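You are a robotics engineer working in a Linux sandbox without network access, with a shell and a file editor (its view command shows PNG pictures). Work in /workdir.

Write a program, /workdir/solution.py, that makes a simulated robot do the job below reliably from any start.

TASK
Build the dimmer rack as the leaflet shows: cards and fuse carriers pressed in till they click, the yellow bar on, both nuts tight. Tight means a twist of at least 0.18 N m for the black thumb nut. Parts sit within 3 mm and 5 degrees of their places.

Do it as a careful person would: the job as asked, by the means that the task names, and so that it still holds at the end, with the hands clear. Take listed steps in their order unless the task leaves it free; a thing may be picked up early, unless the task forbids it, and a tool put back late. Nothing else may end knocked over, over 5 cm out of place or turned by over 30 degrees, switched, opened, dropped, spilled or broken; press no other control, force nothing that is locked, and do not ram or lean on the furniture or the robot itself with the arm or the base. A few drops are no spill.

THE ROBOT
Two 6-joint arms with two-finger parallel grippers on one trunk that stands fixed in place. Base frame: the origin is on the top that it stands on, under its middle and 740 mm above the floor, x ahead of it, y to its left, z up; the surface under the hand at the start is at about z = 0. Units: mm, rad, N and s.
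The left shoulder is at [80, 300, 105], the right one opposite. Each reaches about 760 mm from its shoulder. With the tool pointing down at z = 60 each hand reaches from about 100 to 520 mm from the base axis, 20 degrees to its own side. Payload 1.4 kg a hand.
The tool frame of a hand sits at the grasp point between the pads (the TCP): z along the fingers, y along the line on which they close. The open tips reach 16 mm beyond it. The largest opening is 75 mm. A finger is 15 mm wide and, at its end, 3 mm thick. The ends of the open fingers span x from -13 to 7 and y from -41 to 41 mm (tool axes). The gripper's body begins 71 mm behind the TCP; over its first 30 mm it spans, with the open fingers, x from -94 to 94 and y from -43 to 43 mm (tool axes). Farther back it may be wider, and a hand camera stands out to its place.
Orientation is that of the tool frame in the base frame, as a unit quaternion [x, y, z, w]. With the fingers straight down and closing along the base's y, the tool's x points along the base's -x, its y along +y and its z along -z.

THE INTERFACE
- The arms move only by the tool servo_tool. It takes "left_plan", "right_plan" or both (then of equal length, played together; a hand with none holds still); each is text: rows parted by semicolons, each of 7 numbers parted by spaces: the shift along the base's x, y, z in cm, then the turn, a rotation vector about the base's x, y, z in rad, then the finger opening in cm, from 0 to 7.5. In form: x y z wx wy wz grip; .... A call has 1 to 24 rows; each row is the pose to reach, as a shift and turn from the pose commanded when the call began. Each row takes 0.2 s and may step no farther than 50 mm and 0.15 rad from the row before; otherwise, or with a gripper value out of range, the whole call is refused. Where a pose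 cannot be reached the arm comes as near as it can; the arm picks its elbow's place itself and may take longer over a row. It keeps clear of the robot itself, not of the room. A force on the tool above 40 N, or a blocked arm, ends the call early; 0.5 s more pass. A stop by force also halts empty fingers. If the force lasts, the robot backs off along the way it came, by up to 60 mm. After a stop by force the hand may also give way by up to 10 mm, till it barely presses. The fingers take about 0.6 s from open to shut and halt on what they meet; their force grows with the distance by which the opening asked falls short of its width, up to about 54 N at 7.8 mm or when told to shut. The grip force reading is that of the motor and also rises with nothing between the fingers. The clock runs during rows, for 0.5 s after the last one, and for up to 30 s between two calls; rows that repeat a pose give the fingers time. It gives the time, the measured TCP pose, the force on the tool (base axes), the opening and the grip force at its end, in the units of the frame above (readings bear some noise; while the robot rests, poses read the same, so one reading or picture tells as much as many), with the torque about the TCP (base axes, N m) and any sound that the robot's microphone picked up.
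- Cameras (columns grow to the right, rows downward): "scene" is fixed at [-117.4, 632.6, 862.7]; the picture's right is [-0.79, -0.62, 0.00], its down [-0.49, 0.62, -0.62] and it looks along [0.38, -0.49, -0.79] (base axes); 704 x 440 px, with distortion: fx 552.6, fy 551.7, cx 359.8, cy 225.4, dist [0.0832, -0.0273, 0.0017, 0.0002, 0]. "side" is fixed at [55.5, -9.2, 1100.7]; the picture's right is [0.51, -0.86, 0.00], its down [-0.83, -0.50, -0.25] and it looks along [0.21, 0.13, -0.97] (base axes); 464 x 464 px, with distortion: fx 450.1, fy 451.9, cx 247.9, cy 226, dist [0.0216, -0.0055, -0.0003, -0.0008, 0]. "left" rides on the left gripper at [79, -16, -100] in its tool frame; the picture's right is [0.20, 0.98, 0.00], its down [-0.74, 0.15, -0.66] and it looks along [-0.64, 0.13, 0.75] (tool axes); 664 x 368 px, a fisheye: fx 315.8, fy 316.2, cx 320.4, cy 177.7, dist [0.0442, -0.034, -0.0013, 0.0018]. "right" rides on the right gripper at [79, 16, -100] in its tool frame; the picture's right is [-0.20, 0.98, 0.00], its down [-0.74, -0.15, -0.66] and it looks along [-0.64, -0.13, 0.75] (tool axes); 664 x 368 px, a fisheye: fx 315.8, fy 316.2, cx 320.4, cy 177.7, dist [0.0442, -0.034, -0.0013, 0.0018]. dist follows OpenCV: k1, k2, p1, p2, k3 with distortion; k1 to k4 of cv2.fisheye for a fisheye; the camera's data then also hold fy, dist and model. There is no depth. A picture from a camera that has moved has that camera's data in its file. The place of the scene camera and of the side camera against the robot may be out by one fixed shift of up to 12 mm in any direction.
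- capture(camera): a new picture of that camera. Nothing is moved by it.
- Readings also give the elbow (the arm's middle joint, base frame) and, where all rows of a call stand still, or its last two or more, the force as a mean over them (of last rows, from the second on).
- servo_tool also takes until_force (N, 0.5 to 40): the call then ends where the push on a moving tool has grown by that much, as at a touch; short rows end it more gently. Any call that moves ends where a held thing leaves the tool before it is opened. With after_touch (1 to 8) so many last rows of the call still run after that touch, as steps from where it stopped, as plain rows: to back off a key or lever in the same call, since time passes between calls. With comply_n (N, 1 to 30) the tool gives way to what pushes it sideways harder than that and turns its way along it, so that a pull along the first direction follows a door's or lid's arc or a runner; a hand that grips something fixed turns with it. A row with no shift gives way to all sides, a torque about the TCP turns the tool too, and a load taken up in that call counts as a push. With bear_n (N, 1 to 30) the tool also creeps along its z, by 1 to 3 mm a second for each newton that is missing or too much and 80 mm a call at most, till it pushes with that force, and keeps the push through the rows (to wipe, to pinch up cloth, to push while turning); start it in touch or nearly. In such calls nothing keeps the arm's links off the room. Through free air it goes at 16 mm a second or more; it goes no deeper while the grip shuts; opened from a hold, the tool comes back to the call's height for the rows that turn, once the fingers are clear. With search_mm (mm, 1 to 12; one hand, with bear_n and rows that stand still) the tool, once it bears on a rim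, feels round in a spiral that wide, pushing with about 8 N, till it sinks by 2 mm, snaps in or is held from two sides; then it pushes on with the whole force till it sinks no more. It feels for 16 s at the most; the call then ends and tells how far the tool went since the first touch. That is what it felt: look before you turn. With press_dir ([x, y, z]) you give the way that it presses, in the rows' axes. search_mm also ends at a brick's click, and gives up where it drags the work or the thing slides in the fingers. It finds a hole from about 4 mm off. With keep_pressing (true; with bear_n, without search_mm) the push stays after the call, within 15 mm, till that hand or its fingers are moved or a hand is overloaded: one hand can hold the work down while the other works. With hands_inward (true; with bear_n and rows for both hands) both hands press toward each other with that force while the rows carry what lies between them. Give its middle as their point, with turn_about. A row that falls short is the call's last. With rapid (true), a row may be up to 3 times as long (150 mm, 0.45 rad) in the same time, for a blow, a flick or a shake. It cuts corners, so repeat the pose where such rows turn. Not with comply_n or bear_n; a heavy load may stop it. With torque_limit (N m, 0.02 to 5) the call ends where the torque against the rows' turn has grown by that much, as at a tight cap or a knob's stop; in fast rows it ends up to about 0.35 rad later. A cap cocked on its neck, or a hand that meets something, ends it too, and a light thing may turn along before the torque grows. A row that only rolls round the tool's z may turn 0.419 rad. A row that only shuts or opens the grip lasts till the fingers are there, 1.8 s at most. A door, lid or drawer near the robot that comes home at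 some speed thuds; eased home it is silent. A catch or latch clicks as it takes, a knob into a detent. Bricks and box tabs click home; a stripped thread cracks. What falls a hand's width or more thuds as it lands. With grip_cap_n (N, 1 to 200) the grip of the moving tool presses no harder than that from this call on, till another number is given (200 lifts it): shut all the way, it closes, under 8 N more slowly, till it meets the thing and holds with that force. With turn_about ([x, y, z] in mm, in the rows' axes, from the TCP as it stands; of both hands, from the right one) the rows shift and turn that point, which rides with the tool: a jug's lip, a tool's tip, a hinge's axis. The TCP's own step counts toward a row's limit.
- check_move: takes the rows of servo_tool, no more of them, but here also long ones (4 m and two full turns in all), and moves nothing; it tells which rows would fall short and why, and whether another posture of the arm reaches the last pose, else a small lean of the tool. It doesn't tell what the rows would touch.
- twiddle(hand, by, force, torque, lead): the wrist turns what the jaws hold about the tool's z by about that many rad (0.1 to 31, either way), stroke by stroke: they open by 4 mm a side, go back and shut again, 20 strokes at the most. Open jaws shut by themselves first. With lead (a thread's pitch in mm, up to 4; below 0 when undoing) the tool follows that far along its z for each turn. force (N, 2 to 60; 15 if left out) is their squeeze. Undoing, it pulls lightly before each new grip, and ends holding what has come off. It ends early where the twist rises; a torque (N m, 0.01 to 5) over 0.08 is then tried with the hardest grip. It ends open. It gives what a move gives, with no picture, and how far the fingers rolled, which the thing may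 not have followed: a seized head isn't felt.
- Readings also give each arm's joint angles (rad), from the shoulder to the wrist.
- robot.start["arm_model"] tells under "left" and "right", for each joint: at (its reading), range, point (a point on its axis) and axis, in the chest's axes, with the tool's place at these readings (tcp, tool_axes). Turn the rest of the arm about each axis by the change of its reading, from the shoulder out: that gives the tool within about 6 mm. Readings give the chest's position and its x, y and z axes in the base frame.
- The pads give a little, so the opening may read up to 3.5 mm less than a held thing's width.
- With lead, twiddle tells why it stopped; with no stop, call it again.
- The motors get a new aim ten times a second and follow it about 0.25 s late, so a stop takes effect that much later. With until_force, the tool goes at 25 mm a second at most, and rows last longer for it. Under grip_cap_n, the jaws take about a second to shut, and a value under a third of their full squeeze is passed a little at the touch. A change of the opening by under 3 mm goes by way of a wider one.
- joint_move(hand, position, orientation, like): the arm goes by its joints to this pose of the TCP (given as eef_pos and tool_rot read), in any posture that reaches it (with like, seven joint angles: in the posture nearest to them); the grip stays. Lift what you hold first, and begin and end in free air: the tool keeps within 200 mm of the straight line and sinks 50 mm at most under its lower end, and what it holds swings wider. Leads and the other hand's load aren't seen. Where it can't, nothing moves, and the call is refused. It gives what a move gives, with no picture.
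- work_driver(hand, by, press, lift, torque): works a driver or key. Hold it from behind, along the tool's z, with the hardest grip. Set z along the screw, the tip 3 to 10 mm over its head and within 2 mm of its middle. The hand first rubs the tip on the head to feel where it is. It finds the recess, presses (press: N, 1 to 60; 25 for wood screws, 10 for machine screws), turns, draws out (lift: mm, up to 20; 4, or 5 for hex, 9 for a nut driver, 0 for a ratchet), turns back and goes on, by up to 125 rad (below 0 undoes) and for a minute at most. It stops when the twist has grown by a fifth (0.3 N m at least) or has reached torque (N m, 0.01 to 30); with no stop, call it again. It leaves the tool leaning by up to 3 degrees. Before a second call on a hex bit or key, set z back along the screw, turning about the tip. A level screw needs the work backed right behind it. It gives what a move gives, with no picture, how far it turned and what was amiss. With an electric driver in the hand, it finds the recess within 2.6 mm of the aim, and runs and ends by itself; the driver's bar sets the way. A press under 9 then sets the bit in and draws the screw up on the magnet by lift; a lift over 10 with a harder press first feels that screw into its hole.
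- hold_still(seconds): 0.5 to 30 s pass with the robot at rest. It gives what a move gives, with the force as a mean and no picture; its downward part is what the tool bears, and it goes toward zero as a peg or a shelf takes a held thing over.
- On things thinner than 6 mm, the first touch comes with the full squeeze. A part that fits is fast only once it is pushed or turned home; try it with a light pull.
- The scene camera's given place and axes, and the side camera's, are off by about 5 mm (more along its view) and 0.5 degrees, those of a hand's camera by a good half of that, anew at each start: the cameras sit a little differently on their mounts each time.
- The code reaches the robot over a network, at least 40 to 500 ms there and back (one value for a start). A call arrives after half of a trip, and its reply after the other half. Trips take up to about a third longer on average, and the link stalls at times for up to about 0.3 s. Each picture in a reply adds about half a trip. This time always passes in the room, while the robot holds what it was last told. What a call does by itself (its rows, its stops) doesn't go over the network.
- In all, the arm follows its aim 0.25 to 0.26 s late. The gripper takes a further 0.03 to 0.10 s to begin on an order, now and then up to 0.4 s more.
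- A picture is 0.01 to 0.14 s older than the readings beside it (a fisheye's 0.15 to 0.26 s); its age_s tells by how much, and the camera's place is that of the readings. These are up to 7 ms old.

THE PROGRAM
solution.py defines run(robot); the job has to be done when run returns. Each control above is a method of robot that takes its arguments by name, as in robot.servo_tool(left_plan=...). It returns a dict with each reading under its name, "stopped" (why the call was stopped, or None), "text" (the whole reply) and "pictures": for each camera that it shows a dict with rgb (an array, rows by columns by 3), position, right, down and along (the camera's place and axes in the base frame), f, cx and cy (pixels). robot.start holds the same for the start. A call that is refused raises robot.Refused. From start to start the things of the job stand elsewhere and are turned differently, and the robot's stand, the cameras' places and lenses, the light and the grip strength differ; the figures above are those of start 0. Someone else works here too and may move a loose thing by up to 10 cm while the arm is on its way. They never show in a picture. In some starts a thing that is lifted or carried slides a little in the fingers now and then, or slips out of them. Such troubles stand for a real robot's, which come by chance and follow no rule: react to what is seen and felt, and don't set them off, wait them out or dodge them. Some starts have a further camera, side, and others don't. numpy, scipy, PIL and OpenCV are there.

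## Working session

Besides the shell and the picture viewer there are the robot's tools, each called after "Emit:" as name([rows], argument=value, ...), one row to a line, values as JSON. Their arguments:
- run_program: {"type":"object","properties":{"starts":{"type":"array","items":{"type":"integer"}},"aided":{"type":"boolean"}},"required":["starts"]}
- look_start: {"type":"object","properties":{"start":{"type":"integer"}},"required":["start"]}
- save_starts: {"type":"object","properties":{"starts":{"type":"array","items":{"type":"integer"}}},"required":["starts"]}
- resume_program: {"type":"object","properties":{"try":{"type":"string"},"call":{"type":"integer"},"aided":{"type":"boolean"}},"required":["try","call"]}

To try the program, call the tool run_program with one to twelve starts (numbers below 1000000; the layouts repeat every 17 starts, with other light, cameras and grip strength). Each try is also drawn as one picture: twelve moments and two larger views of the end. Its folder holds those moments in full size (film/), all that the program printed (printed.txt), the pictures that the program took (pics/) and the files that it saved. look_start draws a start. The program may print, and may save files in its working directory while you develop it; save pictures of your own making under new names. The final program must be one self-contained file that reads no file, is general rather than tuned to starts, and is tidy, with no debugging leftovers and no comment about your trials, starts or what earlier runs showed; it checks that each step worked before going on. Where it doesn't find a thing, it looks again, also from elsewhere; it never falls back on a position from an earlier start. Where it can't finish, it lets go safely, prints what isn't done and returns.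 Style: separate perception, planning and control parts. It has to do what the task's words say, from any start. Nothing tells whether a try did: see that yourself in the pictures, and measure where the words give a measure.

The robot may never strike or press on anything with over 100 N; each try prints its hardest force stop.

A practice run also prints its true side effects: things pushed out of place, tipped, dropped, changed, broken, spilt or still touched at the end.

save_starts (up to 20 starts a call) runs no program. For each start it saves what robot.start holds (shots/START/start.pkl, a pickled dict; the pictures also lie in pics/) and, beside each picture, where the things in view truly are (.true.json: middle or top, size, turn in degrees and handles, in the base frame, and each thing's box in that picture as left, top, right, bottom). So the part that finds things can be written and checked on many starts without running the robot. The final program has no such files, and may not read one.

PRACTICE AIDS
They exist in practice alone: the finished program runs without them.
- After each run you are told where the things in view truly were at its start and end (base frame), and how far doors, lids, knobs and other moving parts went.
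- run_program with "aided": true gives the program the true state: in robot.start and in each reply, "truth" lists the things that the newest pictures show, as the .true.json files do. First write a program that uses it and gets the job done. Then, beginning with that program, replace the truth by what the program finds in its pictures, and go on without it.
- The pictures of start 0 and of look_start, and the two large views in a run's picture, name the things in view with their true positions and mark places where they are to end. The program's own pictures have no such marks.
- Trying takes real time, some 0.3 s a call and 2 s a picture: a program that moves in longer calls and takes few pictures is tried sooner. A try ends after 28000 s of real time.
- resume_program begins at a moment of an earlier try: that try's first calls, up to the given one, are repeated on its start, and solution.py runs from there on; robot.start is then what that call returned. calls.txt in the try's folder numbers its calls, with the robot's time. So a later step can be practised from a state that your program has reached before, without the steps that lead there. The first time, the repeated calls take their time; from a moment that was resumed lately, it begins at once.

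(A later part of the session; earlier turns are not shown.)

```bash
cd /workdir; cat src/d_find.py src/e_scene.py
```

```text
# =====================================================================================
# Perception, part 3: finding the loose parts in several views at once
# =====================================================================================

# The colour that gives each kind away, and where on the part it lies.
MARKS = {"control card": (GREEN, (6, 0, 84)), "power card": (RED, (6, 0, 84)), "triac card": (BLUE, (6, 0, 84)),
         "bar": (YELLOW, (0, 0, 7)), "fuse carrier": (BLACK, (0, 0, 31)), "nut": (BLACK, (0, 0, 9))}
SKINS = {kind: [Skin(body, step * (1.0 if body.radius > 30 else 0.4)) for step in (14.0, 6.0)]
         for kind, body in SHAPES.items()}
FLOOR = [(FIXTURE, ORIGIN), (ROOM, ORIGIN)]


def distance_from(things, points, within):
    return np.min([body.distance(apply(inv(T), points), within) for body, T in things], axis=0)


def above_floor(points):
    on_board = (abs(points[..., 0]) < 148) & (abs(points[..., 1]) < 378)
    return points[..., 2] - BOARD_TOP * on_board


def find_leaflet(clues, rng):
    """The pose of the leaflet on its stand behind the board, by its white page against the mat."""
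    page = Skin(LEAFLET, 16.0, lambda points, normals, areas: (normals[:, 0] < -0.5) & (points[:, 2] < 90))
    page.colours[:] = BOARD

    def placement(states):
        return pose(axis_turn(2, states[:, 2]), np.c_[states[:, :2], np.zeros(len(states))])

    def score(states):
        return sum(clue.weigh(page, inv(clue.view.camera) @ placement(states))[0] for clue in clues)

    guesses = np.array([(x, y, 0.0) for x in range(250, 331, 20) for y in range(-200, 201, 25)])
    rounds = [(3, 20, 1.0), (1, 40, 0.7), (1, 40, 0.5), (1, 40, 0.3)]
    return placement(evolve(score, guesses, np.add, np.array([10, 15, 0.05]), rounds, rng)[0])[0]


def shown_best(clues, point, count):
    """The views that have a point nearest and in plain sight."""
    around = point + np.r_[np.eye(3), -np.eye(3)[:2], [(0, 0, 0)]] * 12.0
    marks = []
    for clue in clues:
        cell, span = clue.cells(*apply(inv(clue.view.camera), around).T)
        marks.append(((span < clue.depth.ravel()[cell] + 4) / np.maximum(span, 200) ** 2).sum())
    return [clues[k] for k in np.argsort(marks)[::-1][:count] if marks[k] > 0]


def support(kind, poses, clues, fine=1):
    """How much better the views are explained with such a part at each of the poses, and over how many cells."""
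    weighed = [clue.weigh(SKINS[kind][fine], inv(clue.view.camera) @ poses) for clue in clues]
    return np.sum(weighed, axis=0) if clues else np.zeros((2, len(poses)))


def seeds(clues, colour, low, high, tried):
    """The places within a box at which most views show a colour that nothing known explains."""
    step = 6.0 if colour == BLACK else 8.0
    grid = np.float32(np.stack(np.meshgrid(*map(np.arange, low, high, [step] * 3), indexing="ij"), axis=-1))
    points, total, weights = grid.reshape(-1, 3), 0.0, 1.0
    for clue in clues:
        to_camera = np.float32(inv(clue.view.camera))
        cell, span = clue.cells(*(to_camera[:3, :3] @ points.T + to_camera[:3, 3:]))
        weight = (span < clue.depth.ravel()[cell] + 4) * np.minimum(350 / span, 1) ** 2
        gain = np.maximum(clue.gain(cell, colour), clue.gain(cell, ORANGE) if colour == BLACK else -1.5)
        total, weights = total + weight * np.maximum(gain, -1.5), weights + weight
    in_rack = (abs(points[:, 0] - SLOT_X) < 56) & (abs(points[:, 1]) < 120) & (points[:, 2] < GUIDE_TOP - 10)
    total = ndimage.uniform_filter((total / weights * ~in_rack).reshape(grid.shape[:3]), 2)
    peaks = np.flatnonzero((total == ndimage.maximum_filter(total, 5)) & (total > 0.25))
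    return [point for point in points[peaks[np.argsort(-total.ravel()[peaks])]] - step / 2
            if all(np.linalg.norm(point - old) > 10 for old in tried)]


def starts_at(kind, seed, rng):
    """All ways in which a part might lie with its mark at a place."""
    mark = np.array(MARKS[kind][1], float)
    if kind == "bar":
        turns = axis_turn(2, np.arange(60) * math.pi / 60)[:, None] @ axis_turn(1, np.arange(2) * math.pi / 2)
        return (pose(turns.reshape(-1, 1, 3, 3), seed)
                @ pose(p=np.outer(np.arange(-100, 101, 25), EY) - mark)).reshape(-1, 4, 4)
    turns = Rotation.random(1500 if kind in CARDS else 150, rng).as_matrix()
    poses = pose(np.r_[turns, axis_turn(2, np.arange(12) * math.pi / 6)], seed) @ shift(*-mark)
    return poses[np.argsort(abs(above_floor(apply(poses, SHAPES[kind].corners)).min(axis=1) - 2))[:700]]


def unlike(kind, poses, count):
    """The first few poses that differ clearly from all before them."""
    axes = poses[:, :3, 2:3] if kind in ROUND else poses[:, :3, :3]
    kept = []
    for k in range(len(poses)):
        if len(kept) < count and all((axes[k] * axes[j]).sum(axis=0).min() < 0.93 for j in kept):
            kept.append(k)
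    return poses[kept]


def search_poses(kind, starts, clues, rng, resting=True):
    """A few unlike poses, near those given, that explain the views well."""
    body, mark = SHAPES[kind], np.array(MARKS[kind][1], float)
    probes, size = body.corners[ConvexHull(body.corners).vertices], np.ptp(body.corners, axis=0)

    def score(poses, fine=0):
        height = above_floor(apply(poses, probes)).min(axis=1) * resting
        gain, cells = support(kind, poses, clues, fine)
        return gain - cells * (0.1 * np.maximum(-height - 1.5, 0) + 0.05 * np.clip(height - 1.5, 0, 3))

    def vary(poses, steps):
        pivot = mark + rng.uniform(0, 1.3) * (body.middle - mark)
        return poses @ shift(*pivot) @ small(steps) @ shift(*-pivot)

    spread = np.r_[2.5 + 0.04 * size, np.minimum(20 / np.maximum(np.roll(size, 1), np.roll(size, 2)), 0.3)]
    poses = unlike(kind, evolve(score, starts, vary, spread, [(40, 10, 1.0)], rng)[0], 14)
    poses = evolve(score, poses, vary, spread, [(14, 16, 0.9), (10, 20, 0.7), (7, 24, 0.6), (7, 24, 0.4)], rng)[0]
    return evolve(lambda poses: score(poses, 1), unlike(kind, poses, 3), vary, spread,
                  [(3, 16, 0.4), (3, 16, 0.3), (3, 16, 0.2), (2, 20, 0.15)], rng)[0]


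def guesses_at(kind, seed, clues, others, rng):
    poses = search_poses(kind, starts_at(kind, seed, rng), clues, rng)
    if kind in ROUND:
        upright = shift(*apply(poses[0], MARKS[kind][1]) * (1, 1, 0))
        poses = np.r_[poses, [moved(upright, -above_floor(upright[:3, 3]) * EZ)]]
    return [Guess(kind, T, clues, others) for T in poses]


class Guess:
    """A part as some views suggest it: fitted to their edges, and rated by these and by their colours."""

    def __init__(self, kind, T, clues, others, spring=None, rest=None, reaches=(6, 4, 2.5, 2)):
        self.kind, self.body, self.clues = kind, SHAPES[kind], clues
        spring = spring_at(self.body.middle, 4.0, 0.15) if spring is None else spring
        self.T, self.share, information = fit_pose(
            self.body, T, [clue.view for clue in clues[:5]], FLOOR + others, reaches, spring, rest)
        self.information = information + spring
        self.weigh()

    def weigh(self):
        gain, self.cells = support(self.kind, self.T[None], self.clues)[:, 0]
        self.gain = gain / (self.cells + 10)
        self.merit = self.gain * self.share * self.cells ** 0.25

    @property
    def sound(self):
        return self.gain > 0.7 and self.share > (0.63 if self.kind in ROUND else 0.55)


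def find_parts(clues, wanted, known, low, high, rng):
    """Finds as many parts of each kind as are wanted within a box, the plainest first."""
    found, wanted, others = [], dict(wanted), list(known)
    for clue in clues:
        clue.explain(known)
    for kinds in (CARDS + ("bar",), ("fuse carrier", "nut")):
        tried = []
        for _ in range(3):
            guesses = []
            for colour in sorted({MARKS[kind][0] for kind in kinds if wanted.get(kind)}):
                rivals = [kind for kind in kinds if MARKS[kind][0] == colour]
                top = np.minimum(high, (high[0], high[1], 70 if colour == BLACK else 130))
                count = sum(wanted.get(kind, 0) for kind in rivals) + 2
                for seed in seeds(clues, colour, low, top, tried if colour == BLACK else [])[:count]:
                    tried.append(seed)
                    guesses += [guess for kind in rivals
                                for guess in guesses_at(kind, seed, shown_best(clues, seed, 7), others, rng)]
            DEBUG.append([(g.kind, apply(g.T, g.body.middle).round(), round(np.degrees(np.arccos(g.T[2, 2]))), round(g.gain, 2), round(g.share, 2), round(g.cells), round(g.merit, 1)) for g in guesses])  # DEV
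            while guesses:
                best = max(guesses, key=lambda guess: guess.merit * guess.sound)
                guesses = [guess for guess in guesses if guess is not best and guess.sound]
                if best.sound and wanted.get(best.kind):
                    found.append(best)
                    wanted[best.kind] -= 1
                    others.append((best.body, best.T))
                    for clue in clues:
                        clue.explain(others)
                    for guess in guesses:
                        guess.weigh()
            if not any(wanted.get(kind) for kind in kinds):
                break
    return found
DEBUG = []  # DEV


# =====================================================================================
# Perception, part 4: the scene as it is believed to be, and looking at it
# =====================================================================================

BOARD_GUESS = (360.0, 0.0, 0.0)
BENCH_LOW, BENCH_HIGH = np.array([-340.0, -570.0, 6.0]), np.array([215.0, 560.0, 130.0])


class Part:
    """A part, its pose, and how firmly that is known (as an information matrix)."""

    def __init__(self, kind, T, information):
        self.kind, self.body, self.T, self.information, self.place = kind, SHAPES[kind], T, information, None


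class Scene:
    """The arms, the parts found so far, and room that is kept clear because it hasn't been seen yet."""

    def __init__(self, robot):
        self.rng, self.arms, self.parts = np.random.default_rng(0), {}, []
        self.models = {hand: ArmModel(hand, shift(*-np.array(BOARD_GUESS))) for hand in HANDS}
        for hand in HANDS:
            self.arms[hand] = Arm(robot, hand, self.models[hand], self.arms)
        self.lens = {hand: Lens(robot.start["pictures"][hand]) for hand in HANDS}
        self.white, self.leaflet, self.unseen, self.masks = {}, [], [], {}

    def holder(self, part):
        return next((arm for arm in self.arms.values() if arm.load is part), None)

    def pose_of(self, part):
        arm = self.holder(part)
        return arm.tool @ arm.hold if arm else part.T

    def middle_of(self, part):
        return apply(self.pose_of(part), part.body.middle)

    def loose(self, without=()):
        """The leaflet and the parts, as bodies with poses."""
        return self.leaflet + [(part.body, self.pose_of(part)) for part in self.parts if part not in without]

    def things(self, without=()):
        """All but the arms."""
        return FLOOR + [(STAND, self.models["left"].base)] + self.loose(without)

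    def obstacles(self, hand, without=()):
        other = self.arms[other_hand(hand)]
        return (self.things(list(without) + [self.arms[hand].load]) + self.unseen
                + other.model.things(other.q, other.gap))

    def missing(self):
        return {kind: count - sum(part.kind == kind for part in self.parts) for kind, count in KIT.items()}

    def free_cells(self, hand, gap):
        """The cells of a camera's picture that its own gripper leaves free, with some room to spare."""
        key = (hand, round(gap / 3))
        if key not in self.masks:
            lens, mount = self.lens[hand], self.models[hand].mount
            depth = cast(gripper_things(ORIGIN, gap), mount[:3, 3], lens.cell_rays.reshape(-1, 3) @ mount[:3, :3].T)[0]
            self.masks[key] = ndimage.minimum_filter(np.isinf(depth).reshape(lens.cell_used.shape) & lens.cell_used, 7)
        return self.masks[key]

    def snap(self, hand):
        """A new view, placed by the arm's model alone."""
        rgb = np.array(self.arms[hand].picture()["rgb"], np.uint8)
        view = View(rgb, self.lens[hand], hand, {h: (arm.q, arm.gap) for h, arm in self.arms.items()})
        view.white = self.white.get(hand)
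        place_view(view, self.models)
        return view

    def look(self, hand):
        """A new view, checked against the fixture; the arm's model learns from it."""
        view, model = self.snap(hand), self.models[hand]
        share = sight_fixture(view, self.loose(), (8, 5, 3, 2) if len(model.sightings) < 8 else (5, 3, 2))
        if view.sighting:
            log('      look', hand, 'share %.2f' % share, 'off', six(inv(view.camera) @ view.sighting[0]) * [1, 1, 1, 57, 57, 57])  # DEV
            model.sightings.append(sighting_row(view))
            model.refit()
            place_view(view, self.models)
        return view

    def calibrate(self, views):
        """Finds the fixture and first models of the arms from a few views. Tells whether it has."""
        def set_white():
            for hand in HANDS:
                self.white[hand] = board_white([v for v in views if v.hand == hand])
            for view in views:
                view.white = self.white[view.hand]

        set_white()
        search_fixture(views, self.models, self.rng)
        for reaches in ((14, 9, 5, 3), (6, 4, 3, 2)):
            for view in views:
                view.sighting = None
                place_view(view, self.models)
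            set_white()
            shares = [sight_fixture(view, [], reaches) for view in views]
            for hand, model in self.models.items():
                model.sightings = [sighting_row(v) for v in views if v.hand == hand and v.sighting]
                if model.sightings:
                    model.refit()
        for view in views:
            place_view(view, self.models)
        return np.median(shares) > 0.4 and min(len(model.sightings) for model in self.models.values()) >= 2

    def find_missing(self, views, low=BENCH_LOW, high=BENCH_HIGH):
        """Adds the missing parts that the views show within a box."""
        for view in views:
            place_view(view, self.models)
        clues = [Evidence(view, FLOOR) for view in views]
        self.leaflet = self.leaflet or [(LEAFLET, find_leaflet(clues, self.rng))]
        for guess in find_parts(clues, self.missing(), self.loose(), np.maximum(low, BENCH_LOW),
                                np.minimum(high, BENCH_HIGH), self.rng):
            self.parts.append(Part(guess.kind, guess.T, guess.information))
            log('   found', guess.kind, self.middle_of(self.parts[-1]), 'tilt %.0f gain %.2f share %.2f' % (np.degrees(np.arccos(guess.T[2, 2])), guess.gain, guess.share))  # DEV

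    def locate(self, part, views, mm=0.7, rad=0.012):
        """Measures a part anew; it is thought to have stayed put within so much. Tells whether it was seen."""
        T, others, middle = self.pose_of(part), self.loose([part]), part.body.middle
        clues = [Evidence(view, FLOOR + others) for view in views]
        guess = Guess(part.kind, T, clues, others, loosened(part.information, spring_at(middle, mm, rad)))
        log('      locate', part.kind, 'gain %.2f share %.2f cells %d' % (guess.gain, guess.share, guess.cells), 'by', about(middle) @ six(inv(T) @ guess.T) * [1, 1, 1, 57, 57, 57])  # DEV
        if not guess.sound or guess.share < 0.7:
            starts = T @ shift(*middle) @ small(self.rng.normal(0, 1, (200, 6)) * np.repeat([4, 0.15], 3)) @ shift(*-middle)
            rivals = [Guess(part.kind, P, clues, others, rest=T)
                      for P in search_poses(part.kind, np.r_[[T], starts], clues, self.rng, not self.holder(part))]
            guess = max(rivals + [guess], key=lambda g: g.merit * (1.15 if g is guess else 1.0))
            log('      again ', part.kind, 'gain %.2f share %.2f cells %d' % (guess.gain, guess.share, guess.cells), 'by', about(middle) @ six(inv(T) @ guess.T) * [1, 1, 1, 57, 57, 57])  # DEV
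        if guess.gain < 0.6 or guess.share < 0.35:
            return False
        part.T, part.information, arm = guess.T, guess.information, self.holder(part)
        if arm:
            arm.hold = inv(arm.tool) @ guess.T
        return True
```

```bash
cd /workdir; cat src/f_plan.py src/f_plan2.py; cat dev/hooks.py dev/build.py dev/replay.py dev/load.py dev/fake.py
```

```text
# =====================================================================================
# Planning, part 1: clearance, paths and places to look from
# =====================================================================================

TRAVEL_MARGIN = 18.0
REST = np.array([0.0, -0.62, -0.3, 1.3, 0.0, 0.0])
JOINT_COST = np.array([1.0, 1.0, 0.8, 0.5, 0.5, 0.4])
LINK_BALLS = np.array([(0, 0.62, 42), (0, 0.8, 42), (0, 1.0, 50), (1, 0.2, 46), (1, 0.4, 42), (1, 0.6, 42), (1, 0.8, 42),
                       (1, 1.0, 48), (2, 0.5, 42), (2, 1.0, 38), (3, 1.0, 42)])


def ball_clearance(centres, radii, obstacles, within):
    """The least distance of each row of balls from the obstacles, at most the given bound."""
    best = np.full(len(centres), within, np.float32)
    for group in (radii < 6, radii >= 6):
        if group.any() and len(centres):
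            points, size = np.float32(centres[:, group]), np.float32(radii[group])
            reach = within + size.max()
            low, high = points.min(axis=1) - reach, points.max(axis=1) + reach
            for body, T in obstacles:
                middle = apply(T, body.middle)
                near = np.flatnonzero(np.linalg.norm(middle - np.clip(middle, low, high), axis=1) < body.radius)
                if len(near):
                    local = (points[near] - np.float32(T[:3, 3])) @ np.float32(T[:3, :3])
                    best[near] = np.minimum(best[near], (body.distance(local, reach) - size).min(axis=1))
    return best


def arm_clearance(model, q, balls, obstacles, within=30.0):
    """The same for an arm at some joint readings, with balls that ride on its tool."""
    starts, ends, _, tool = link_ends(model.hand, q + model.bend(q))
    link, share = LINK_BALLS[:, 0].astype(int), LINK_BALLS[:, 1:2]
    centres = np.concatenate([apply(tool, balls[:, :3]), starts[:, link] * (1 - share) + ends[:, link] * share], 1)
    return ball_clearance(apply(model.base, centres), np.r_[balls[:, 3], LINK_BALLS[:, 2]], obstacles, within)


def joint_line(a, b, step=0.035):
    return np.linspace(a, b, int(np.linalg.norm((b - a) * JOINT_COST) / step) + 2)


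def plan_path(model, start, goal, balls, obstacles, rng):
    """Joint readings along a way that keeps clear; near its ends it may be as tight as they are."""
    ends = np.array([start, goal])
    end_room, end_tools = arm_clearance(model, ends, balls, obstacles), model.tool(ends)

    def is_free(a, b):
        line = joint_line(a, b)
        away = [np.add(*np.multiply(gap_between(model.tool(line), T), [[1], [80]])) for T in end_tools]
        needed = np.minimum(TRAVEL_MARGIN, np.min([room - 1.5 + 0.12 * d for room, d in zip(end_room, away)], 0))
        return (arm_clearance(model, line, balls, obstacles, TRAVEL_MARGIN + 1) >= needed).all()

    nodes, known = ends, {}
    for count in (0, 60, 150, 300):
        share = np.clip(rng.uniform(-0.4, 1.4, (count, 1)), 0, 1)
        more = start + share * (goal - start) + rng.uniform(0.1, 1.2, (count, 1)) * (
            rng.normal(0, 0.25, (count, 6)) / JOINT_COST + (0, -0.4, -0.15, 0, 0, 0))
        more = np.clip(more, JOINT_LOW + 0.08, JOINT_HIGH - 0.08)
        more = more[(abs(more[:, 4]) < WRIST_LIMIT) & (model.joints(model.tool(more))[1] > 0.02)] if count else more
        if len(more):
            nodes = np.r_[nodes, more[arm_clearance(model, more, balls, obstacles) > TRAVEL_MARGIN]]
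        for _ in range(80):
            lengths = np.linalg.norm((nodes[:, None] - nodes) * JOINT_COST, axis=2) + 0.1
            for (i, j), free in known.items():
                lengths[i, j] = lengths[j, i] = lengths[i, j] * free
            total, before = dijkstra(lengths, indices=1, return_predecessors=True)
            if not np.isfinite(total[0]):
                break
            route = [0]
            while route[-1] != 1:
                route.append(before[route[-1]])
            for i, j in zip(route, route[1:]):
                if (i, j) not in known:
                    known[i, j] = is_free(nodes[i], nodes[j])
                if not known[i, j]:
                    break
            else:
                return nodes[route]
    return None


class Sight:
    """Points that are to be seen, and how well the views so far pin each of them down."""

    def __init__(self, points, distance, normals=None):
        self.points, self.distance, self.normals = np.asarray(points, float), distance, normals
        self.information = np.tile(np.eye(3) / 4, (len(self.points), 1, 1))

    def quality(self, cameras, lens, free_cells):
        """How well each camera would show each point if nothing but its own fingers were in the way."""
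        seen = apply(inv(cameras), self.points)
        pixels, span = lens.project(seen), np.linalg.norm(seen, axis=-1)
        column, row = np.moveaxis(np.clip(pixels // 2, 0, np.array(free_cells.shape[::-1]) - 1).astype(int), -1, 0)
        rays = (self.points - cameras[:, None, :3, 3]) / span[..., None]
        facing = np.clip(-1.5 * (rays * (EZ if self.normals is None else self.normals)).sum(axis=-1), 0, 1)
        return free_cells[row, column] * facing * np.minimum(self.distance / span, 1.15) ** 2, rays, span

    def unhidden(self, camera, rays, span, things):
        return cast(things, camera[:3, 3], rays)[0] > span - 3

    def gain(self, quality, rays):
        doubt = np.linalg.inv(self.information)
        across = np.trace(doubt, axis1=1, axis2=2) - np.einsum("...pi,pij,...pj->...p", rays, doubt, rays)
        return np.log1p(quality * across).mean(axis=-1)

    def note(self, camera, lens, free_cells, things):
        quality, rays, span = (a[0] for a in self.quality(camera[None], lens, free_cells))
        quality = quality * self.unhidden(camera, rays, span, things)
        self.information += quality[:, None, None] * (np.eye(3) - rays[:, :, None] * rays[:, None])


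def plan_views(model, now, sight, lens, free_cells, balls, obstacles, things, rng):
    """Joint readings from which the camera adds most to the sight, the best first, with their gains."""
    count = 5000
    doubt = np.trace(np.linalg.inv(sight.information), axis1=1, axis2=2)
    aims = sight.points[rng.choice(len(doubt), count, p=doubt / doubt.sum())]
    rays = unit(rng.normal(0, 1, (count, 3)) * (1, 1, 0.5) - 1.1 * EZ)
    clear = lens.cell_rays[free_cells & (lens.cell_rays[..., 2] > 0.85)]
    turns = frame(rays, rng.normal(0, 1, (count, 3))) @ np.swapaxes(frame(rng.choice(clear, count), EY), 1, 2)
    cameras = pose(turns, aims - rays * sight.distance * rng.uniform(0.85, 1.5, (count, 1)))
    q, margin = model.joints(cameras @ inv(model.mount))
    usable = np.flatnonzero((margin > 0.07) & (abs(q[:, 0]) < 1.7) & (rays[:, 2] < -0.1))[:500]
    q, cameras = q[usable], cameras[usable]
    if not len(q):
        return []
    free = np.flatnonzero(arm_clearance(model, q, balls, obstacles, TRAVEL_MARGIN + 1) > TRAVEL_MARGIN)
    q, cameras = q[free], cameras[free]
    quality, rays, span = sight.quality(cameras, lens, free_cells)
    handy = 1 / (1 + 0.08 * np.linalg.norm((q - now) * JOINT_COST, axis=1))
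    ranked = []
    for k in np.argsort(-sight.gain(quality, rays) * handy)[:20]:
        gain = sight.gain(quality[k] * sight.unhidden(cameras[k], rays[k], span[k], things), rays[k])
        ranked.append((gain * handy[k], q[k]))
    return sorted(ranked, key=lambda pair: -pair[0])


# =====================================================================================
# Planning, part 2: grips, and ways to change the grip on the way to a part's place
# =====================================================================================

BACK_OFF, FINGER_PLAY, RELEASE_PLAY, LIFT = 45.0, 16.0, 6.0, 40.0
HANDOVER_COST, LAY_COST = 1.5, 2.0


def fan(low, high, step=10):
    return np.radians(np.arange(low, high + 1, step))


def backed(distances):
    return pose(p=np.multiply.outer(distances, -EZ))


def grip_sites(kind):
    """Where the fingers may close: middle, line of closing, width, way in, angles off that way,
    how far the tips pass the middle, cost, and whether the part can be fitted in this grip."""
    if kind == "fuse carrier":
        return [((0, 0, 31), EY, 16.0, -EZ, fan(0, 180, 7.5), (2, 4.5, 7), 0.0, True),
                ((0, 0, 12), EY, 7.0, -EZ, fan(60, 180, 15), (3, 5), 0.8, False)]
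    if kind == "nut":
        return [((0, 0, 10), EY, 26.0, -EZ, fan(0, 0), (5, 7), 0.0, True),
                ((0, 0, 10), EY, 26.0, -EZ, fan(15, 180, 15), (3, 5.5), 0.2, False)]
    if kind == "bar":
        return ([((0, y, 5), EX, 14.0, -EZ, fan(-50, 50), (0, 2.5), abs(y) / 40, True) for y in (-30, -15, 0, 15, 30)]
                + [((0, y, 5), EZ, 10.0, EX, fan(-180, 150, 30), (3,), 1.0, False) for y in (-30, 30)])
    sites = [(HANDLE + x * EX, EY, 2 * HANDLE_HALF[1], -EZ, fan(-90, 90), (3, 6, 9), abs(x) / 40, True)
             for x in (-8, 0, 8)]
    sites.append((HANDLE, EX, 2 * HANDLE_HALF[0], -EZ, fan(-90, 90), (4, 8), 0.6, True))
    for side in (1, -1):
        sites += [((x, 7 * side, 79), EZ, 2.0, -side * EY, fan(-45, 45, 15), (1, 3.5), 0.6, False)
                  for x in (-42, -26, 45)]
        sites += [((43 * side, 0, z), EY, 2.0, -side * EX, fan(-60, 60, 15), (4, 10), 0.7, False)
                  for z in (20, 40, 60)]
    return sites + [((x, 0, 15), EY, 2.0, EZ, fan(-45, 45, 15), (5,), 0.9, False) for x in (24, 40)]


class Grips:
    """Grips on a kind of part: the tool's pose in the part's axes, width, cost, and fitness for the last step."""

    def __init__(self, kind, T, width, cost, fits):
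        self.kind, self.T, self.width, self.cost, self.fits = kind, T, width, cost, fits
        turns = {"bar": 2, "fuse carrier": 24, "nut": 24}.get(kind, 1)
        self.symmetry = spin(EZ, np.arange(turns) * 2 * math.pi / turns)

    @classmethod
    def of(cls, kind):
        """All grips in which the gripper can come in without touching the part."""
        rows = []
        for middle, line, width, way, angles, depths, cost, fits in grip_sites(kind):
            for angle in angles:
                z = rot(line * angle) @ way
                rows += [(pose(frame(z, side * line), middle + (depth - REACH) * z), width,
                          cost + 0.06 * (max(depths) - depth), fits and abs(angle) < 1.2)
                         for depth in depths for side in (1, -1)]
        T, width, cost, fits = (np.array(column) for column in zip(*rows))
        free = np.ones(len(T), bool)
        for value in np.unique(width):
            for play, backs in ((2.5, (0,)), (FINGER_PLAY, (0, 8, 16, 30))):
                balls, tools = gripper_balls(None, value + play), T[width == value] @ backed(backs)[:, None]
                room = SHAPES[kind].distance(apply(tools, balls[:, :3])) - balls[:, 3]
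                free[width == value] &= room.min(axis=(0, 2)) > 0.5
        return cls(kind, T[free], width[free], cost[free], fits[free])

    def plus(self, T, width, fits):
        """These grips and, last, one that a hand has now."""
        return Grips(self.kind, np.r_[self.T, [T]], np.r_[self.width, width], np.r_[self.cost, 0], np.r_[self.fits, fits])


GRIPS = {kind: Grips.of(kind) for kind in SHAPES}
OUTLINES = {kind: np.r_[skins[0].points[::2], SHAPES[kind].edge[::3]] for kind, skins in SKINS.items()}


def load_balls(kind, hold):
    return np.c_[apply(hold, OUTLINES[kind]), np.zeros(len(OUTLINES[kind]))]


def strain(margin):
    """The cost of working near a joint's end."""
    return np.where(margin > 0.025, 1.5 * np.exp(-np.maximum(margin, 0) / 0.12), np.inf)


def squeeze(room):
    """The cost of working near an obstacle."""
    return np.where(room > 0.8, 2.0 * np.exp(-np.maximum(room, 0) / 3.0), np.inf)


class Choices:
    """The grips that an arm can have on a part at some poses, coming in along the fingers or from above with it.
    For each, the cheapest first: number of the grip and of the pose, the tool's pose, and the cost."""

    def __init__(self, model, grips, poses, costs, obstacles, place_costs=0.0,
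                 rise=LIFT, back=BACK_OFF, play=FINGER_PLAY):
        usable = np.flatnonzero(np.isfinite(costs))
        tools = poses[:, None, None] @ grips.symmetry[:: 1 if len(poses) == 1 else 3][:, None] @ grips.T[usable]
        place, _, grip = (index.ravel() for index in np.indices(tools.shape[:3]))
        tools, grip = tools.reshape(-1, 4, 4), usable[grip]
        balls = gripper_balls(None, 10.0)[::5]
        aloft = (tools[:, 2, :3] @ balls[:, :3].T + tools[:, 2, 3:] - balls[:, 3]).min(axis=1) > 0
        tools, grip, place = tools[aloft], grip[aloft], place[aloft]
        ways = np.concatenate([tools @ backed(np.linspace(0, back, 4))[:, None],
                               [moved(tools, rise * share * EZ) for share in (0.5, 1)]])
        cost = (costs[grip] + np.broadcast_to(place_costs, len(poses))[place]
                + strain(model.joints(ways[[0, 3, 5]])[1].min(axis=0)))
        order = np.lexsort((cost, place))
        rank = np.arange(len(order)) - np.searchsorted(place[order], place[order])
        order = order[(rank < 1200 / len(poses)) & np.isfinite(cost[order])]
        for width in np.unique(grips.width[grip[order]]):
            some, balls = order[grips.width[grip[order]] == width], gripper_balls(model.hand, width + play)
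            room = np.full(len(some), 15.0)
            for way, extra in zip(ways, (0, 0, back / 25, back / 12, 0, 2)):
                live = room > 0.8
                room[live] = np.minimum(room[live], arm_clearance(
                    model, model.joints(way[some[live]])[0], balls, obstacles, 15.0) - extra)
            cost[some] += squeeze(room)
        order = order[np.isfinite(cost[order])]
        order = order[np.argsort(cost[order])]
        self.grip, self.tool, self.cost = grip[order], tools[order], cost[order]
        self.by_grip, self.by_place = np.full(len(costs), np.inf), np.full(len(poses), np.inf)
        np.minimum.at(self.by_grip, self.grip, self.cost)
        np.minimum.at(self.by_place, place[order], self.cost)

    def tool_for(self, grip):
        return self.tool[np.argmax(self.grip == grip)]


def cheapest(costs, count):
    """The numbers of a spread of the lowest costs."""
    order = np.argsort(costs)[:min(np.isfinite(costs).sum(), 5 * count)]
    return order[np.unique((np.linspace(0, 1, count) ** 1.5 * (len(order) - 1)).astype(int))] if len(order) else order


def crossing_grips(grips, taker, give_costs, take_costs):
    """Pairs of grips that two hands can have at once: cost, both grips, and the taker's pose from the giver's."""
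    symmetry, pairs = grips.symmetry[::3] if grips.kind in ROUND else grips.symmetry, []
    for give in cheapest(give_costs, 30):
        takes = cheapest(take_costs, 24)
        relative = (inv(grips.T[give]) @ symmetry[:, None] @ grips.T[takes]).reshape(-1, 4, 4)
        takes, room = np.tile(takes, len(symmetry)), np.full(len(relative), 25.0)
        for width in np.unique(grips.width[takes]):
            some, balls = grips.width[takes] == width, gripper_balls(taker, width + FINGER_PLAY)
            for back, away in ((0, 0), (20, 0), (BACK_OFF, 0), (0, 20), (0, BACK_OFF)):
                things = gripper_things(backed(away), grips.width[give] + FINGER_PLAY) + [(CAMERA_ARM, backed(away))]
                room[some] = np.minimum(room[some], ball_clearance(
                    apply(relative[some] @ backed(back), balls[:, :3]), balls[:, 3], things, 25.0))
        costs = give_costs[give] + take_costs[takes] + squeeze(room / 3)
        pairs += [(cost, give, take, X) for cost, take, X in zip(costs, takes, relative) if np.isfinite(cost)]
    return sorted(pairs, key=lambda pair: pair[0])


def find_handover(models, giver, grips, give_costs, take_costs, obstacles, rng):
    """Where one hand passes a part to the other: cost, both grips and both tool poses. None if nowhere."""
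    taker, options = other_hand(giver), []
    tools = models[giver].tool(rng.uniform(JOINT_LOW + 0.25, JOINT_HIGH - 0.25, (25000, 6)) * (0.7, 1, 1, 1, 0.85, 1))
    middle = (models[giver].base[:3, 3] + models[taker].base[:3, 3]) / 2 + (290, 0, 255)
    tools = tools[(abs(tools[:, :3, 3] - middle) < (120, 190, 75)).all(axis=1)]
    ends = backed((0, BACK_OFF))[:, None]
    own = strain(models[giver].joints(tools @ ends)[1].min(axis=0))
    for cost, give, take, X in crossing_grips(grips, taker, give_costs, take_costs)[:120]:
        total = cost + own + strain(models[taker].joints(tools @ X @ ends)[1].min(axis=0))
        options += [(total[k], give, take, tools[k], tools[k] @ X) for k in np.argsort(total)[:5]
                    if np.isfinite(total[k])]
    for option in sorted(options, key=lambda option: option[0])[:150]:
        _, give, take, give_tool, take_tool = option
        give_q, take_q = (models[hand].joints(T @ ends[:, 0])[0] for hand, T in ((giver, give_tool), (taker, take_tool)))
        balls = np.r_[gripper_balls(giver, 20.0), load_balls(grips.kind, inv(grips.T[give]))]
        links = models[giver].things(give_q[0], 0.0)[4:]
        if (arm_clearance(models[giver], give_q, balls, obstacles + models[taker].things(take_q[0], 0.0)[4:]).min() > 25
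                and arm_clearance(models[taker], take_q, gripper_balls(taker, 40.0), obstacles + links).min() > 25):
            return option
    return None


RESTING_TURNS = {"power card": (89,), "control card": (81.4,), "triac card": (87,),
                 "fuse carrier": (90,), "nut": (0,), "bar": (0,)}


def resting_poses(kind, obstacles, rng):
    """Poses in which a part can be laid down, with room around it and wholly on the board or on the mat."""
    body, count = SHAPES[kind], 1500
    turns = axis_turn(2, rng.uniform(0, 2 * math.pi, count)) @ axis_turn(
        0, np.radians(rng.choice(RESTING_TURNS[kind], count)))
    poses = pose(turns, rng.uniform((-260, -480, 0), (130, 480, 0), (count, 3))) @ shift(*-body.middle)
    points = apply(poses, OUTLINES[kind][::3]) * (1, 1, 0)
    level = np.ptp(np.c_[above_floor(points * (1.05, 1.02, 0)), above_floor(points * (0.95, 0.98, 0))], axis=1) == 0
    roomy = ball_clearance(points + 22 * EZ, np.zeros(points.shape[1]), obstacles, 14.0) > 12
    return moved(poses, -above_floor(apply(poses, body.corners)).min(axis=1)[:, None] * EZ)[level & roomy][:120]


class Route:
    """How a part gets on: the hand and grip that it starts with, and what that hand does with it next
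    ("fit", "lay" or "pass") at which tool pose. For a pass, the other hand's grip and tool pose."""

    def __init__(self, cost, hand, grips, grip, action, tool, take=None, take_tool=None):
        self.cost, self.hand, self.grips, self.grip = cost, hand, grips, grip
        self.action, self.tool, self.take, self.take_tool = action, tool, take, take_tool


def plan_route(models, grips, starts, place, obstacles, rng):
    """The cheapest route from grips that the hands can start with (their costs) to a part's place.
    Without a place, the part is only to be laid aside. None if there is no route."""
    def direct(action, ends, extra):
        totals = {hand: starts[hand] + ends[hand].by_grip + extra for hand in HANDS}
        return [Route(total.min(), hand, grips, total.argmin(), action, ends[hand].tool_for(total.argmin()))
                for hand, total in totals.items() if np.isfinite(total.min())]

    def passed(ends, extra):
        found = {hand: find_handover(models, hand, grips, starts[hand], ends[other_hand(hand)].by_grip, obstacles, rng)
                 for hand in HANDS if np.isfinite(starts[hand].min() + ends[other_hand(hand)].by_grip.min())}
        return [Route(f[0] + extra, hand, grips, f[1], "pass", f[3], f[2], f[4]) for hand, f in found.items() if f]

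    def good(bound):
        return any(route.cost < bound for route in routes)

    routes, fits = [], {}
    if place:
        fits = {hand: Choices(models[hand], grips, place.T[None], np.where(grips.fits, grips.cost, np.inf), obstacles,
                              0.0, place.rise, place.back, RELEASE_PLAY) for hand in HANDS}
        routes = direct("fit", fits, 0.0)
        if not good(HANDOVER_COST + 1.2):
            routes += passed(fits, HANDOVER_COST)
    if not good(LAY_COST + 2.5):
        stations = resting_poses(grips.kind, obstacles, rng)
        worth = np.full(len(stations), 10.0)
        for hand in fits if len(stations) else ():
            onward = np.minimum(fits[hand].by_grip, grips.cost + HANDOVER_COST + fits[other_hand(hand)].by_grip.min() + 1)
            worth = np.minimum(worth, Choices(models[hand], grips, stations, onward, obstacles).by_place)
        for costs in ({h: np.where(np.isfinite(starts[h]), 0, np.inf) for h in HANDS}, dict.fromkeys(HANDS, grips.cost)):
            if len(stations):
                lays = {hand: Choices(models[hand], grips, stations, costs[hand], obstacles, worth) for hand in HANDS}
                routes += direct("lay", lays, LAY_COST)
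                if good(10.0):
                    break
        else:
            routes += passed(lays, LAY_COST + HANDOVER_COST) if len(stations) else []
    return min(routes, key=lambda route: route.cost, default=None)
# ---- development only: logs everything to files
import pickle,traceback,sys,time
np.set_printoptions(precision=2,suppress=True,linewidth=200)
DEV=dict(views=[],calls=[],log=open('dev.txt','w'),n=0,scene=None,truth=None,t0=time.time())
def log(*a):
    print('[%d c%d v%d cpu%.0f]'%(time.time()-DEV['t0'],DEV['n'],len(DEV['views']),time.process_time()),*a,file=DEV['log'],flush=True)
class Spy:
    def __init__(s,r): s._r=r;s.start=r.start;s.Refused=r.Refused;DEV['truth']=r.start.get('truth')
    def __getattr__(s,name):
        def f(**kw):
            rep=getattr(s._r,name)(**kw);DEV['n']+=1
            if rep.get('truth'): DEV['truth']=rep['truth']
            DEV['calls'].append((name,kw,{k:v for k,v in rep.items() if k!='pictures'}))
            if name!='capture':
                h=kw.get('hand') or('left' if 'left_plan' in kw else 'right')
                odd={k:v for k,v in rep.items() if not k.startswith(('left_','right_','chest')) and k not in('pictures','text','truth','time','stopped') and 'joints allow' not in k}
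                log('   ',name,h,{k:(v.count(';')+1 if k.endswith('plan') else v) for k,v in kw.items()},'t',rep.get('time'),'F',rep.get(h+'_force'),'gap',rep.get(h+'_finger_gap'),rep.get(h+'_finger_force'),rep['stopped'] or '',odd or '')
            return rep
        return f
_snap=Scene.snap
def snap(self,hand):
    DEV['scene']=self;v=_snap(self,hand);v.number=len(DEV['views']);v.truth=DEV['truth']
    v.parts=[(p.kind,self.pose_of(p)) for p in self.parts];v.call=DEV['n'];DEV['views'].append(v);return v
Scene.snap=snap
def dump():
    sc=DEV['scene']
    if sc is None: return
    pickle.dump(dict(views=[dict(rgb=v.rgb,hand=v.hand,stances=v.stances,camera=v.camera,white=v.white,sighting=v.sighting,truth=v.truth,parts=v.parts,call=v.call) for v in DEV['views']],calls=DEV['calls'],
        models={h:dict(x=m.x,stand=m.stand,sightings=m.sightings,finger_sighting=m.finger_sighting) for h,m in sc.models.items()},leaflet=[T for _,T in sc.leaflet],parts=[(p.kind,sc.pose_of(p)) for p in sc.parts]),open('dev.pkl','wb'))
_run=run
def run(robot):
    try: _run(Spy(robot))
    except Exception: log(traceback.format_exc());print(traceback.format_exc()[-300:])
    dump();print('calls',DEV['n'],'views',len(DEV['views']),'cpu %.0f'%time.process_time(),'real %.0f'%(time.time()-DEV['t0']))

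def describe(G,g):
    T=G.T[g];return 'w%.0f@%s z%s x%s'%(G.width[g],apply(T,(0,0,10)).round(),T[:3,2].round(1),T[:3,0].round(1))
import glob,sys
src=''.join(open(f).read() for f in sorted(glob.glob('/workdir/src/*.py')))
if len(sys.argv)==1: src=''.join(l for l in src.splitlines(True) if '# DEV' not in l)
for extra in sys.argv[1:]: src+='\n\n'+open(f'/workdir/dev/{extra}.py').read()
open('/workdir/solution.py','w').write(src)
compile(src,'solution.py','exec');print(len(src.splitlines()),'lines')
exec(open('/workdir/dev/load.py').read())
def load(run):
    D=pickle.load(open(f'/workdir/runs/{run}/dev.pkl','rb'));start=int(run.split('start')[1])
    sc=Scene(Fake(0));views=[]
    for h,m in sc.models.items():
        d=D['models'][h];m.stand=d['stand'];m.sightings=d['sightings'];m.finger_sighting=d['finger_sighting'];m.adopt(d['x'])
    for k,d in enumerate(D['views']):
        v=View(d['rgb'],sc.lens[d['hand']],d['hand'],d['stances']);v.white=d['white'];v.sighting=d['sighting'];v.truth=d['truth'];v.number=k;v.parts=d['parts'];v.call=d['call'];v.camera0=d['camera'];place_view(v,sc.models);views.append(v);sc.white[v.hand]=v.white
    sc.leaflet=[(LEAFLET,T) for T in D['leaflet']]
    for a in sc.arms.values(): a.raw=a.aim=forward(a.hand,REST)
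    return sc,views,D
def draw(view,things,others=(),sc=2,gamma=.7,colour=(255,0,255),flip=True):
    im=cv2.resize((255*(view.rgb[...,::-1]/255)**gamma).astype(np.uint8),None,fx=sc,fy=sc,interpolation=cv2.INTER_CUBIC)
    for k,(b,T) in enumerate(things):
        if not len(b.edge): continue
        i,px,n,c=view.outline(b,T,[t for j,t in enumerate(things) if j!=k]+list(others))
        for p in px: cv2.circle(im,tuple(np.round(((p+.5)*sc-.5)*16).astype(int)),int(6*sc),colour,-1,cv2.LINE_AA,4)
    if flip: im=im[::-1,::-1].copy()
    cv2.putText(im,str(getattr(view,'number','')),(5,22),0,.7,(0,255,255),2)
    return im
def sheet(ims,cols,name='a'):
    ims=list(ims)
    while len(ims)%cols: ims.append(np.zeros_like(ims[0]))
    cv2.imwrite(f'/workdir/tmp/{name}.png',np.vstack([np.hstack(ims[i:i+cols]) for i in range(0,len(ims),cols)]))
def residuals(m):
    q,seen,w=(np.array(c) for c in zip(*m.sightings));e=six(seen@inv(m.camera(q,m.x)))
    return np.einsum('ni,nij,nj->n',e,w,e)
def show_model(m):
    x=m.x;print(m.hand,'base',x[:3],np.degrees(x[3:6]),'off',np.degrees(x[6:12]),'sag',np.degrees(x[12:18]),'mount',x[18:21],np.degrees(x[21:]))
import glob,pickle,sys,os,time
for _f in sorted(glob.glob('/workdir/src/*.py')): exec(compile(open(_f).read(),_f,'exec'))
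np.set_printoptions(precision=2,suppress=True,linewidth=200)
exec(open('/workdir/dev/fake.py').read())
log=print
def describe(G,g):
    T=G.T[g];return 'w%.0f@%s z%s x%s'%(G.width[g],apply(T,(0,0,10)).round(),T[:3,2].round(1),T[:3,0].round(1))
# a robot that only follows its rows, to test the planning offline
import pickle
class Fake:
    class Refused(Exception): pass
    def __init__(s,start):
        s.start=pickle.load(open(f'/workdir/shots/{start}/start.pkl','rb'));s.T={h:pose(Rotation.from_quat(s.start[h+'_tool_rot']).as_matrix(),s.start[h+'_eef_pos']) for h in HANDS};s.gap={h:75. for h in HANDS};s.n=0
    def rep(s):
        r={'stopped':None,'text':''}
        for h in HANDS: r.update({h+'_tool_rot':Rotation.from_matrix(s.T[h][:3,:3]).as_quat(),h+'_eef_pos':s.T[h][:3,3],h+'_finger_gap':s.gap[h],h+'_force':[0,0,0]})
        return r
    def servo_tool(s,**kw):
        for h in HANDS:
            if h+'_plan' in kw:
                R=np.array([[float(x) for x in r.split()] for r in kw[h+'_plan'].split(';')]);assert len(R)<=24;s.n+=len(R)
                P=pose(rot(R[:,3:6])@s.T[h][:3,:3],s.T[h][:3,3]+R[:,:3]*10);d,a=gap_between(np.r_[[s.T[h]],P[:-1]],P);assert d.max()<=50 and a.max()<=.15,(d,a)
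                s.T[h]=P[-1];s.gap[h]=R[-1,6]*10
        return s.rep()
    def capture(s,camera):
        C=s.T[camera]@MOUNT[camera];p=dict(s.start['pictures'][camera]);p.update(right=C[:3,0],down=C[:3,1],along=C[:3,2],position=C[:3,3]);return {'pictures':{camera:p}}
```

```bash
cd /workdir; ls runs runs/009_start2 | head -60; ls tmp | head -80
```

```text
runs:
003_start0
004_start0
004_start12
005_start0
006_start0
006_start11
007_start1
007_start14
007_start15
007_start2
007_start3
007_start4
007_start5
007_start6
007_start8
007_start9
008_start12
008_start2
008_start7
009_start12
009_start2
010_start2
011_start12
011_start2

runs/009_start2:
calls.txt
dev.pkl
dev.txt
film
film.png
pics
printed.txt
solution.py
a.png
b.png
c.py
c1.py
c2.py
f.txt
f1.txt
f2.txt
fing.py
found_006_start0.pkl
found_006_start11.pkl
found_007_start1.pkl
found_007_start15.pkl
found_007_start2.pkl
found_007_start3.pkl
found_007_start4.pkl
found_007_start5.pkl
found_007_start6.pkl
found_007_start8.pkl
found_007_start9.pkl
g.py
g2.py
g3.py
k0.py
k1.py
k2.py
leaf_006_start0.pkl
leaf_006_start11.pkl
leaf_007_start1.pkl
leaf_007_start15.pkl
leaf_007_start2.pkl
leaf_007_start3.pkl
leaf_007_start4.pkl
leaf_007_start5.pkl
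leaf_007_start6.pkl
leaf_007_start8.pkl
leaf_007_start9.pkl
load.txt
m0.png
m1.png
m1.py
m2.png
mont.py
mont2.py
p1.py
p2.py
q1.py
s1.py
s2.py
s3.py
s4.py
s5.py
servo.pkl
t.py
w.py
z.py
```

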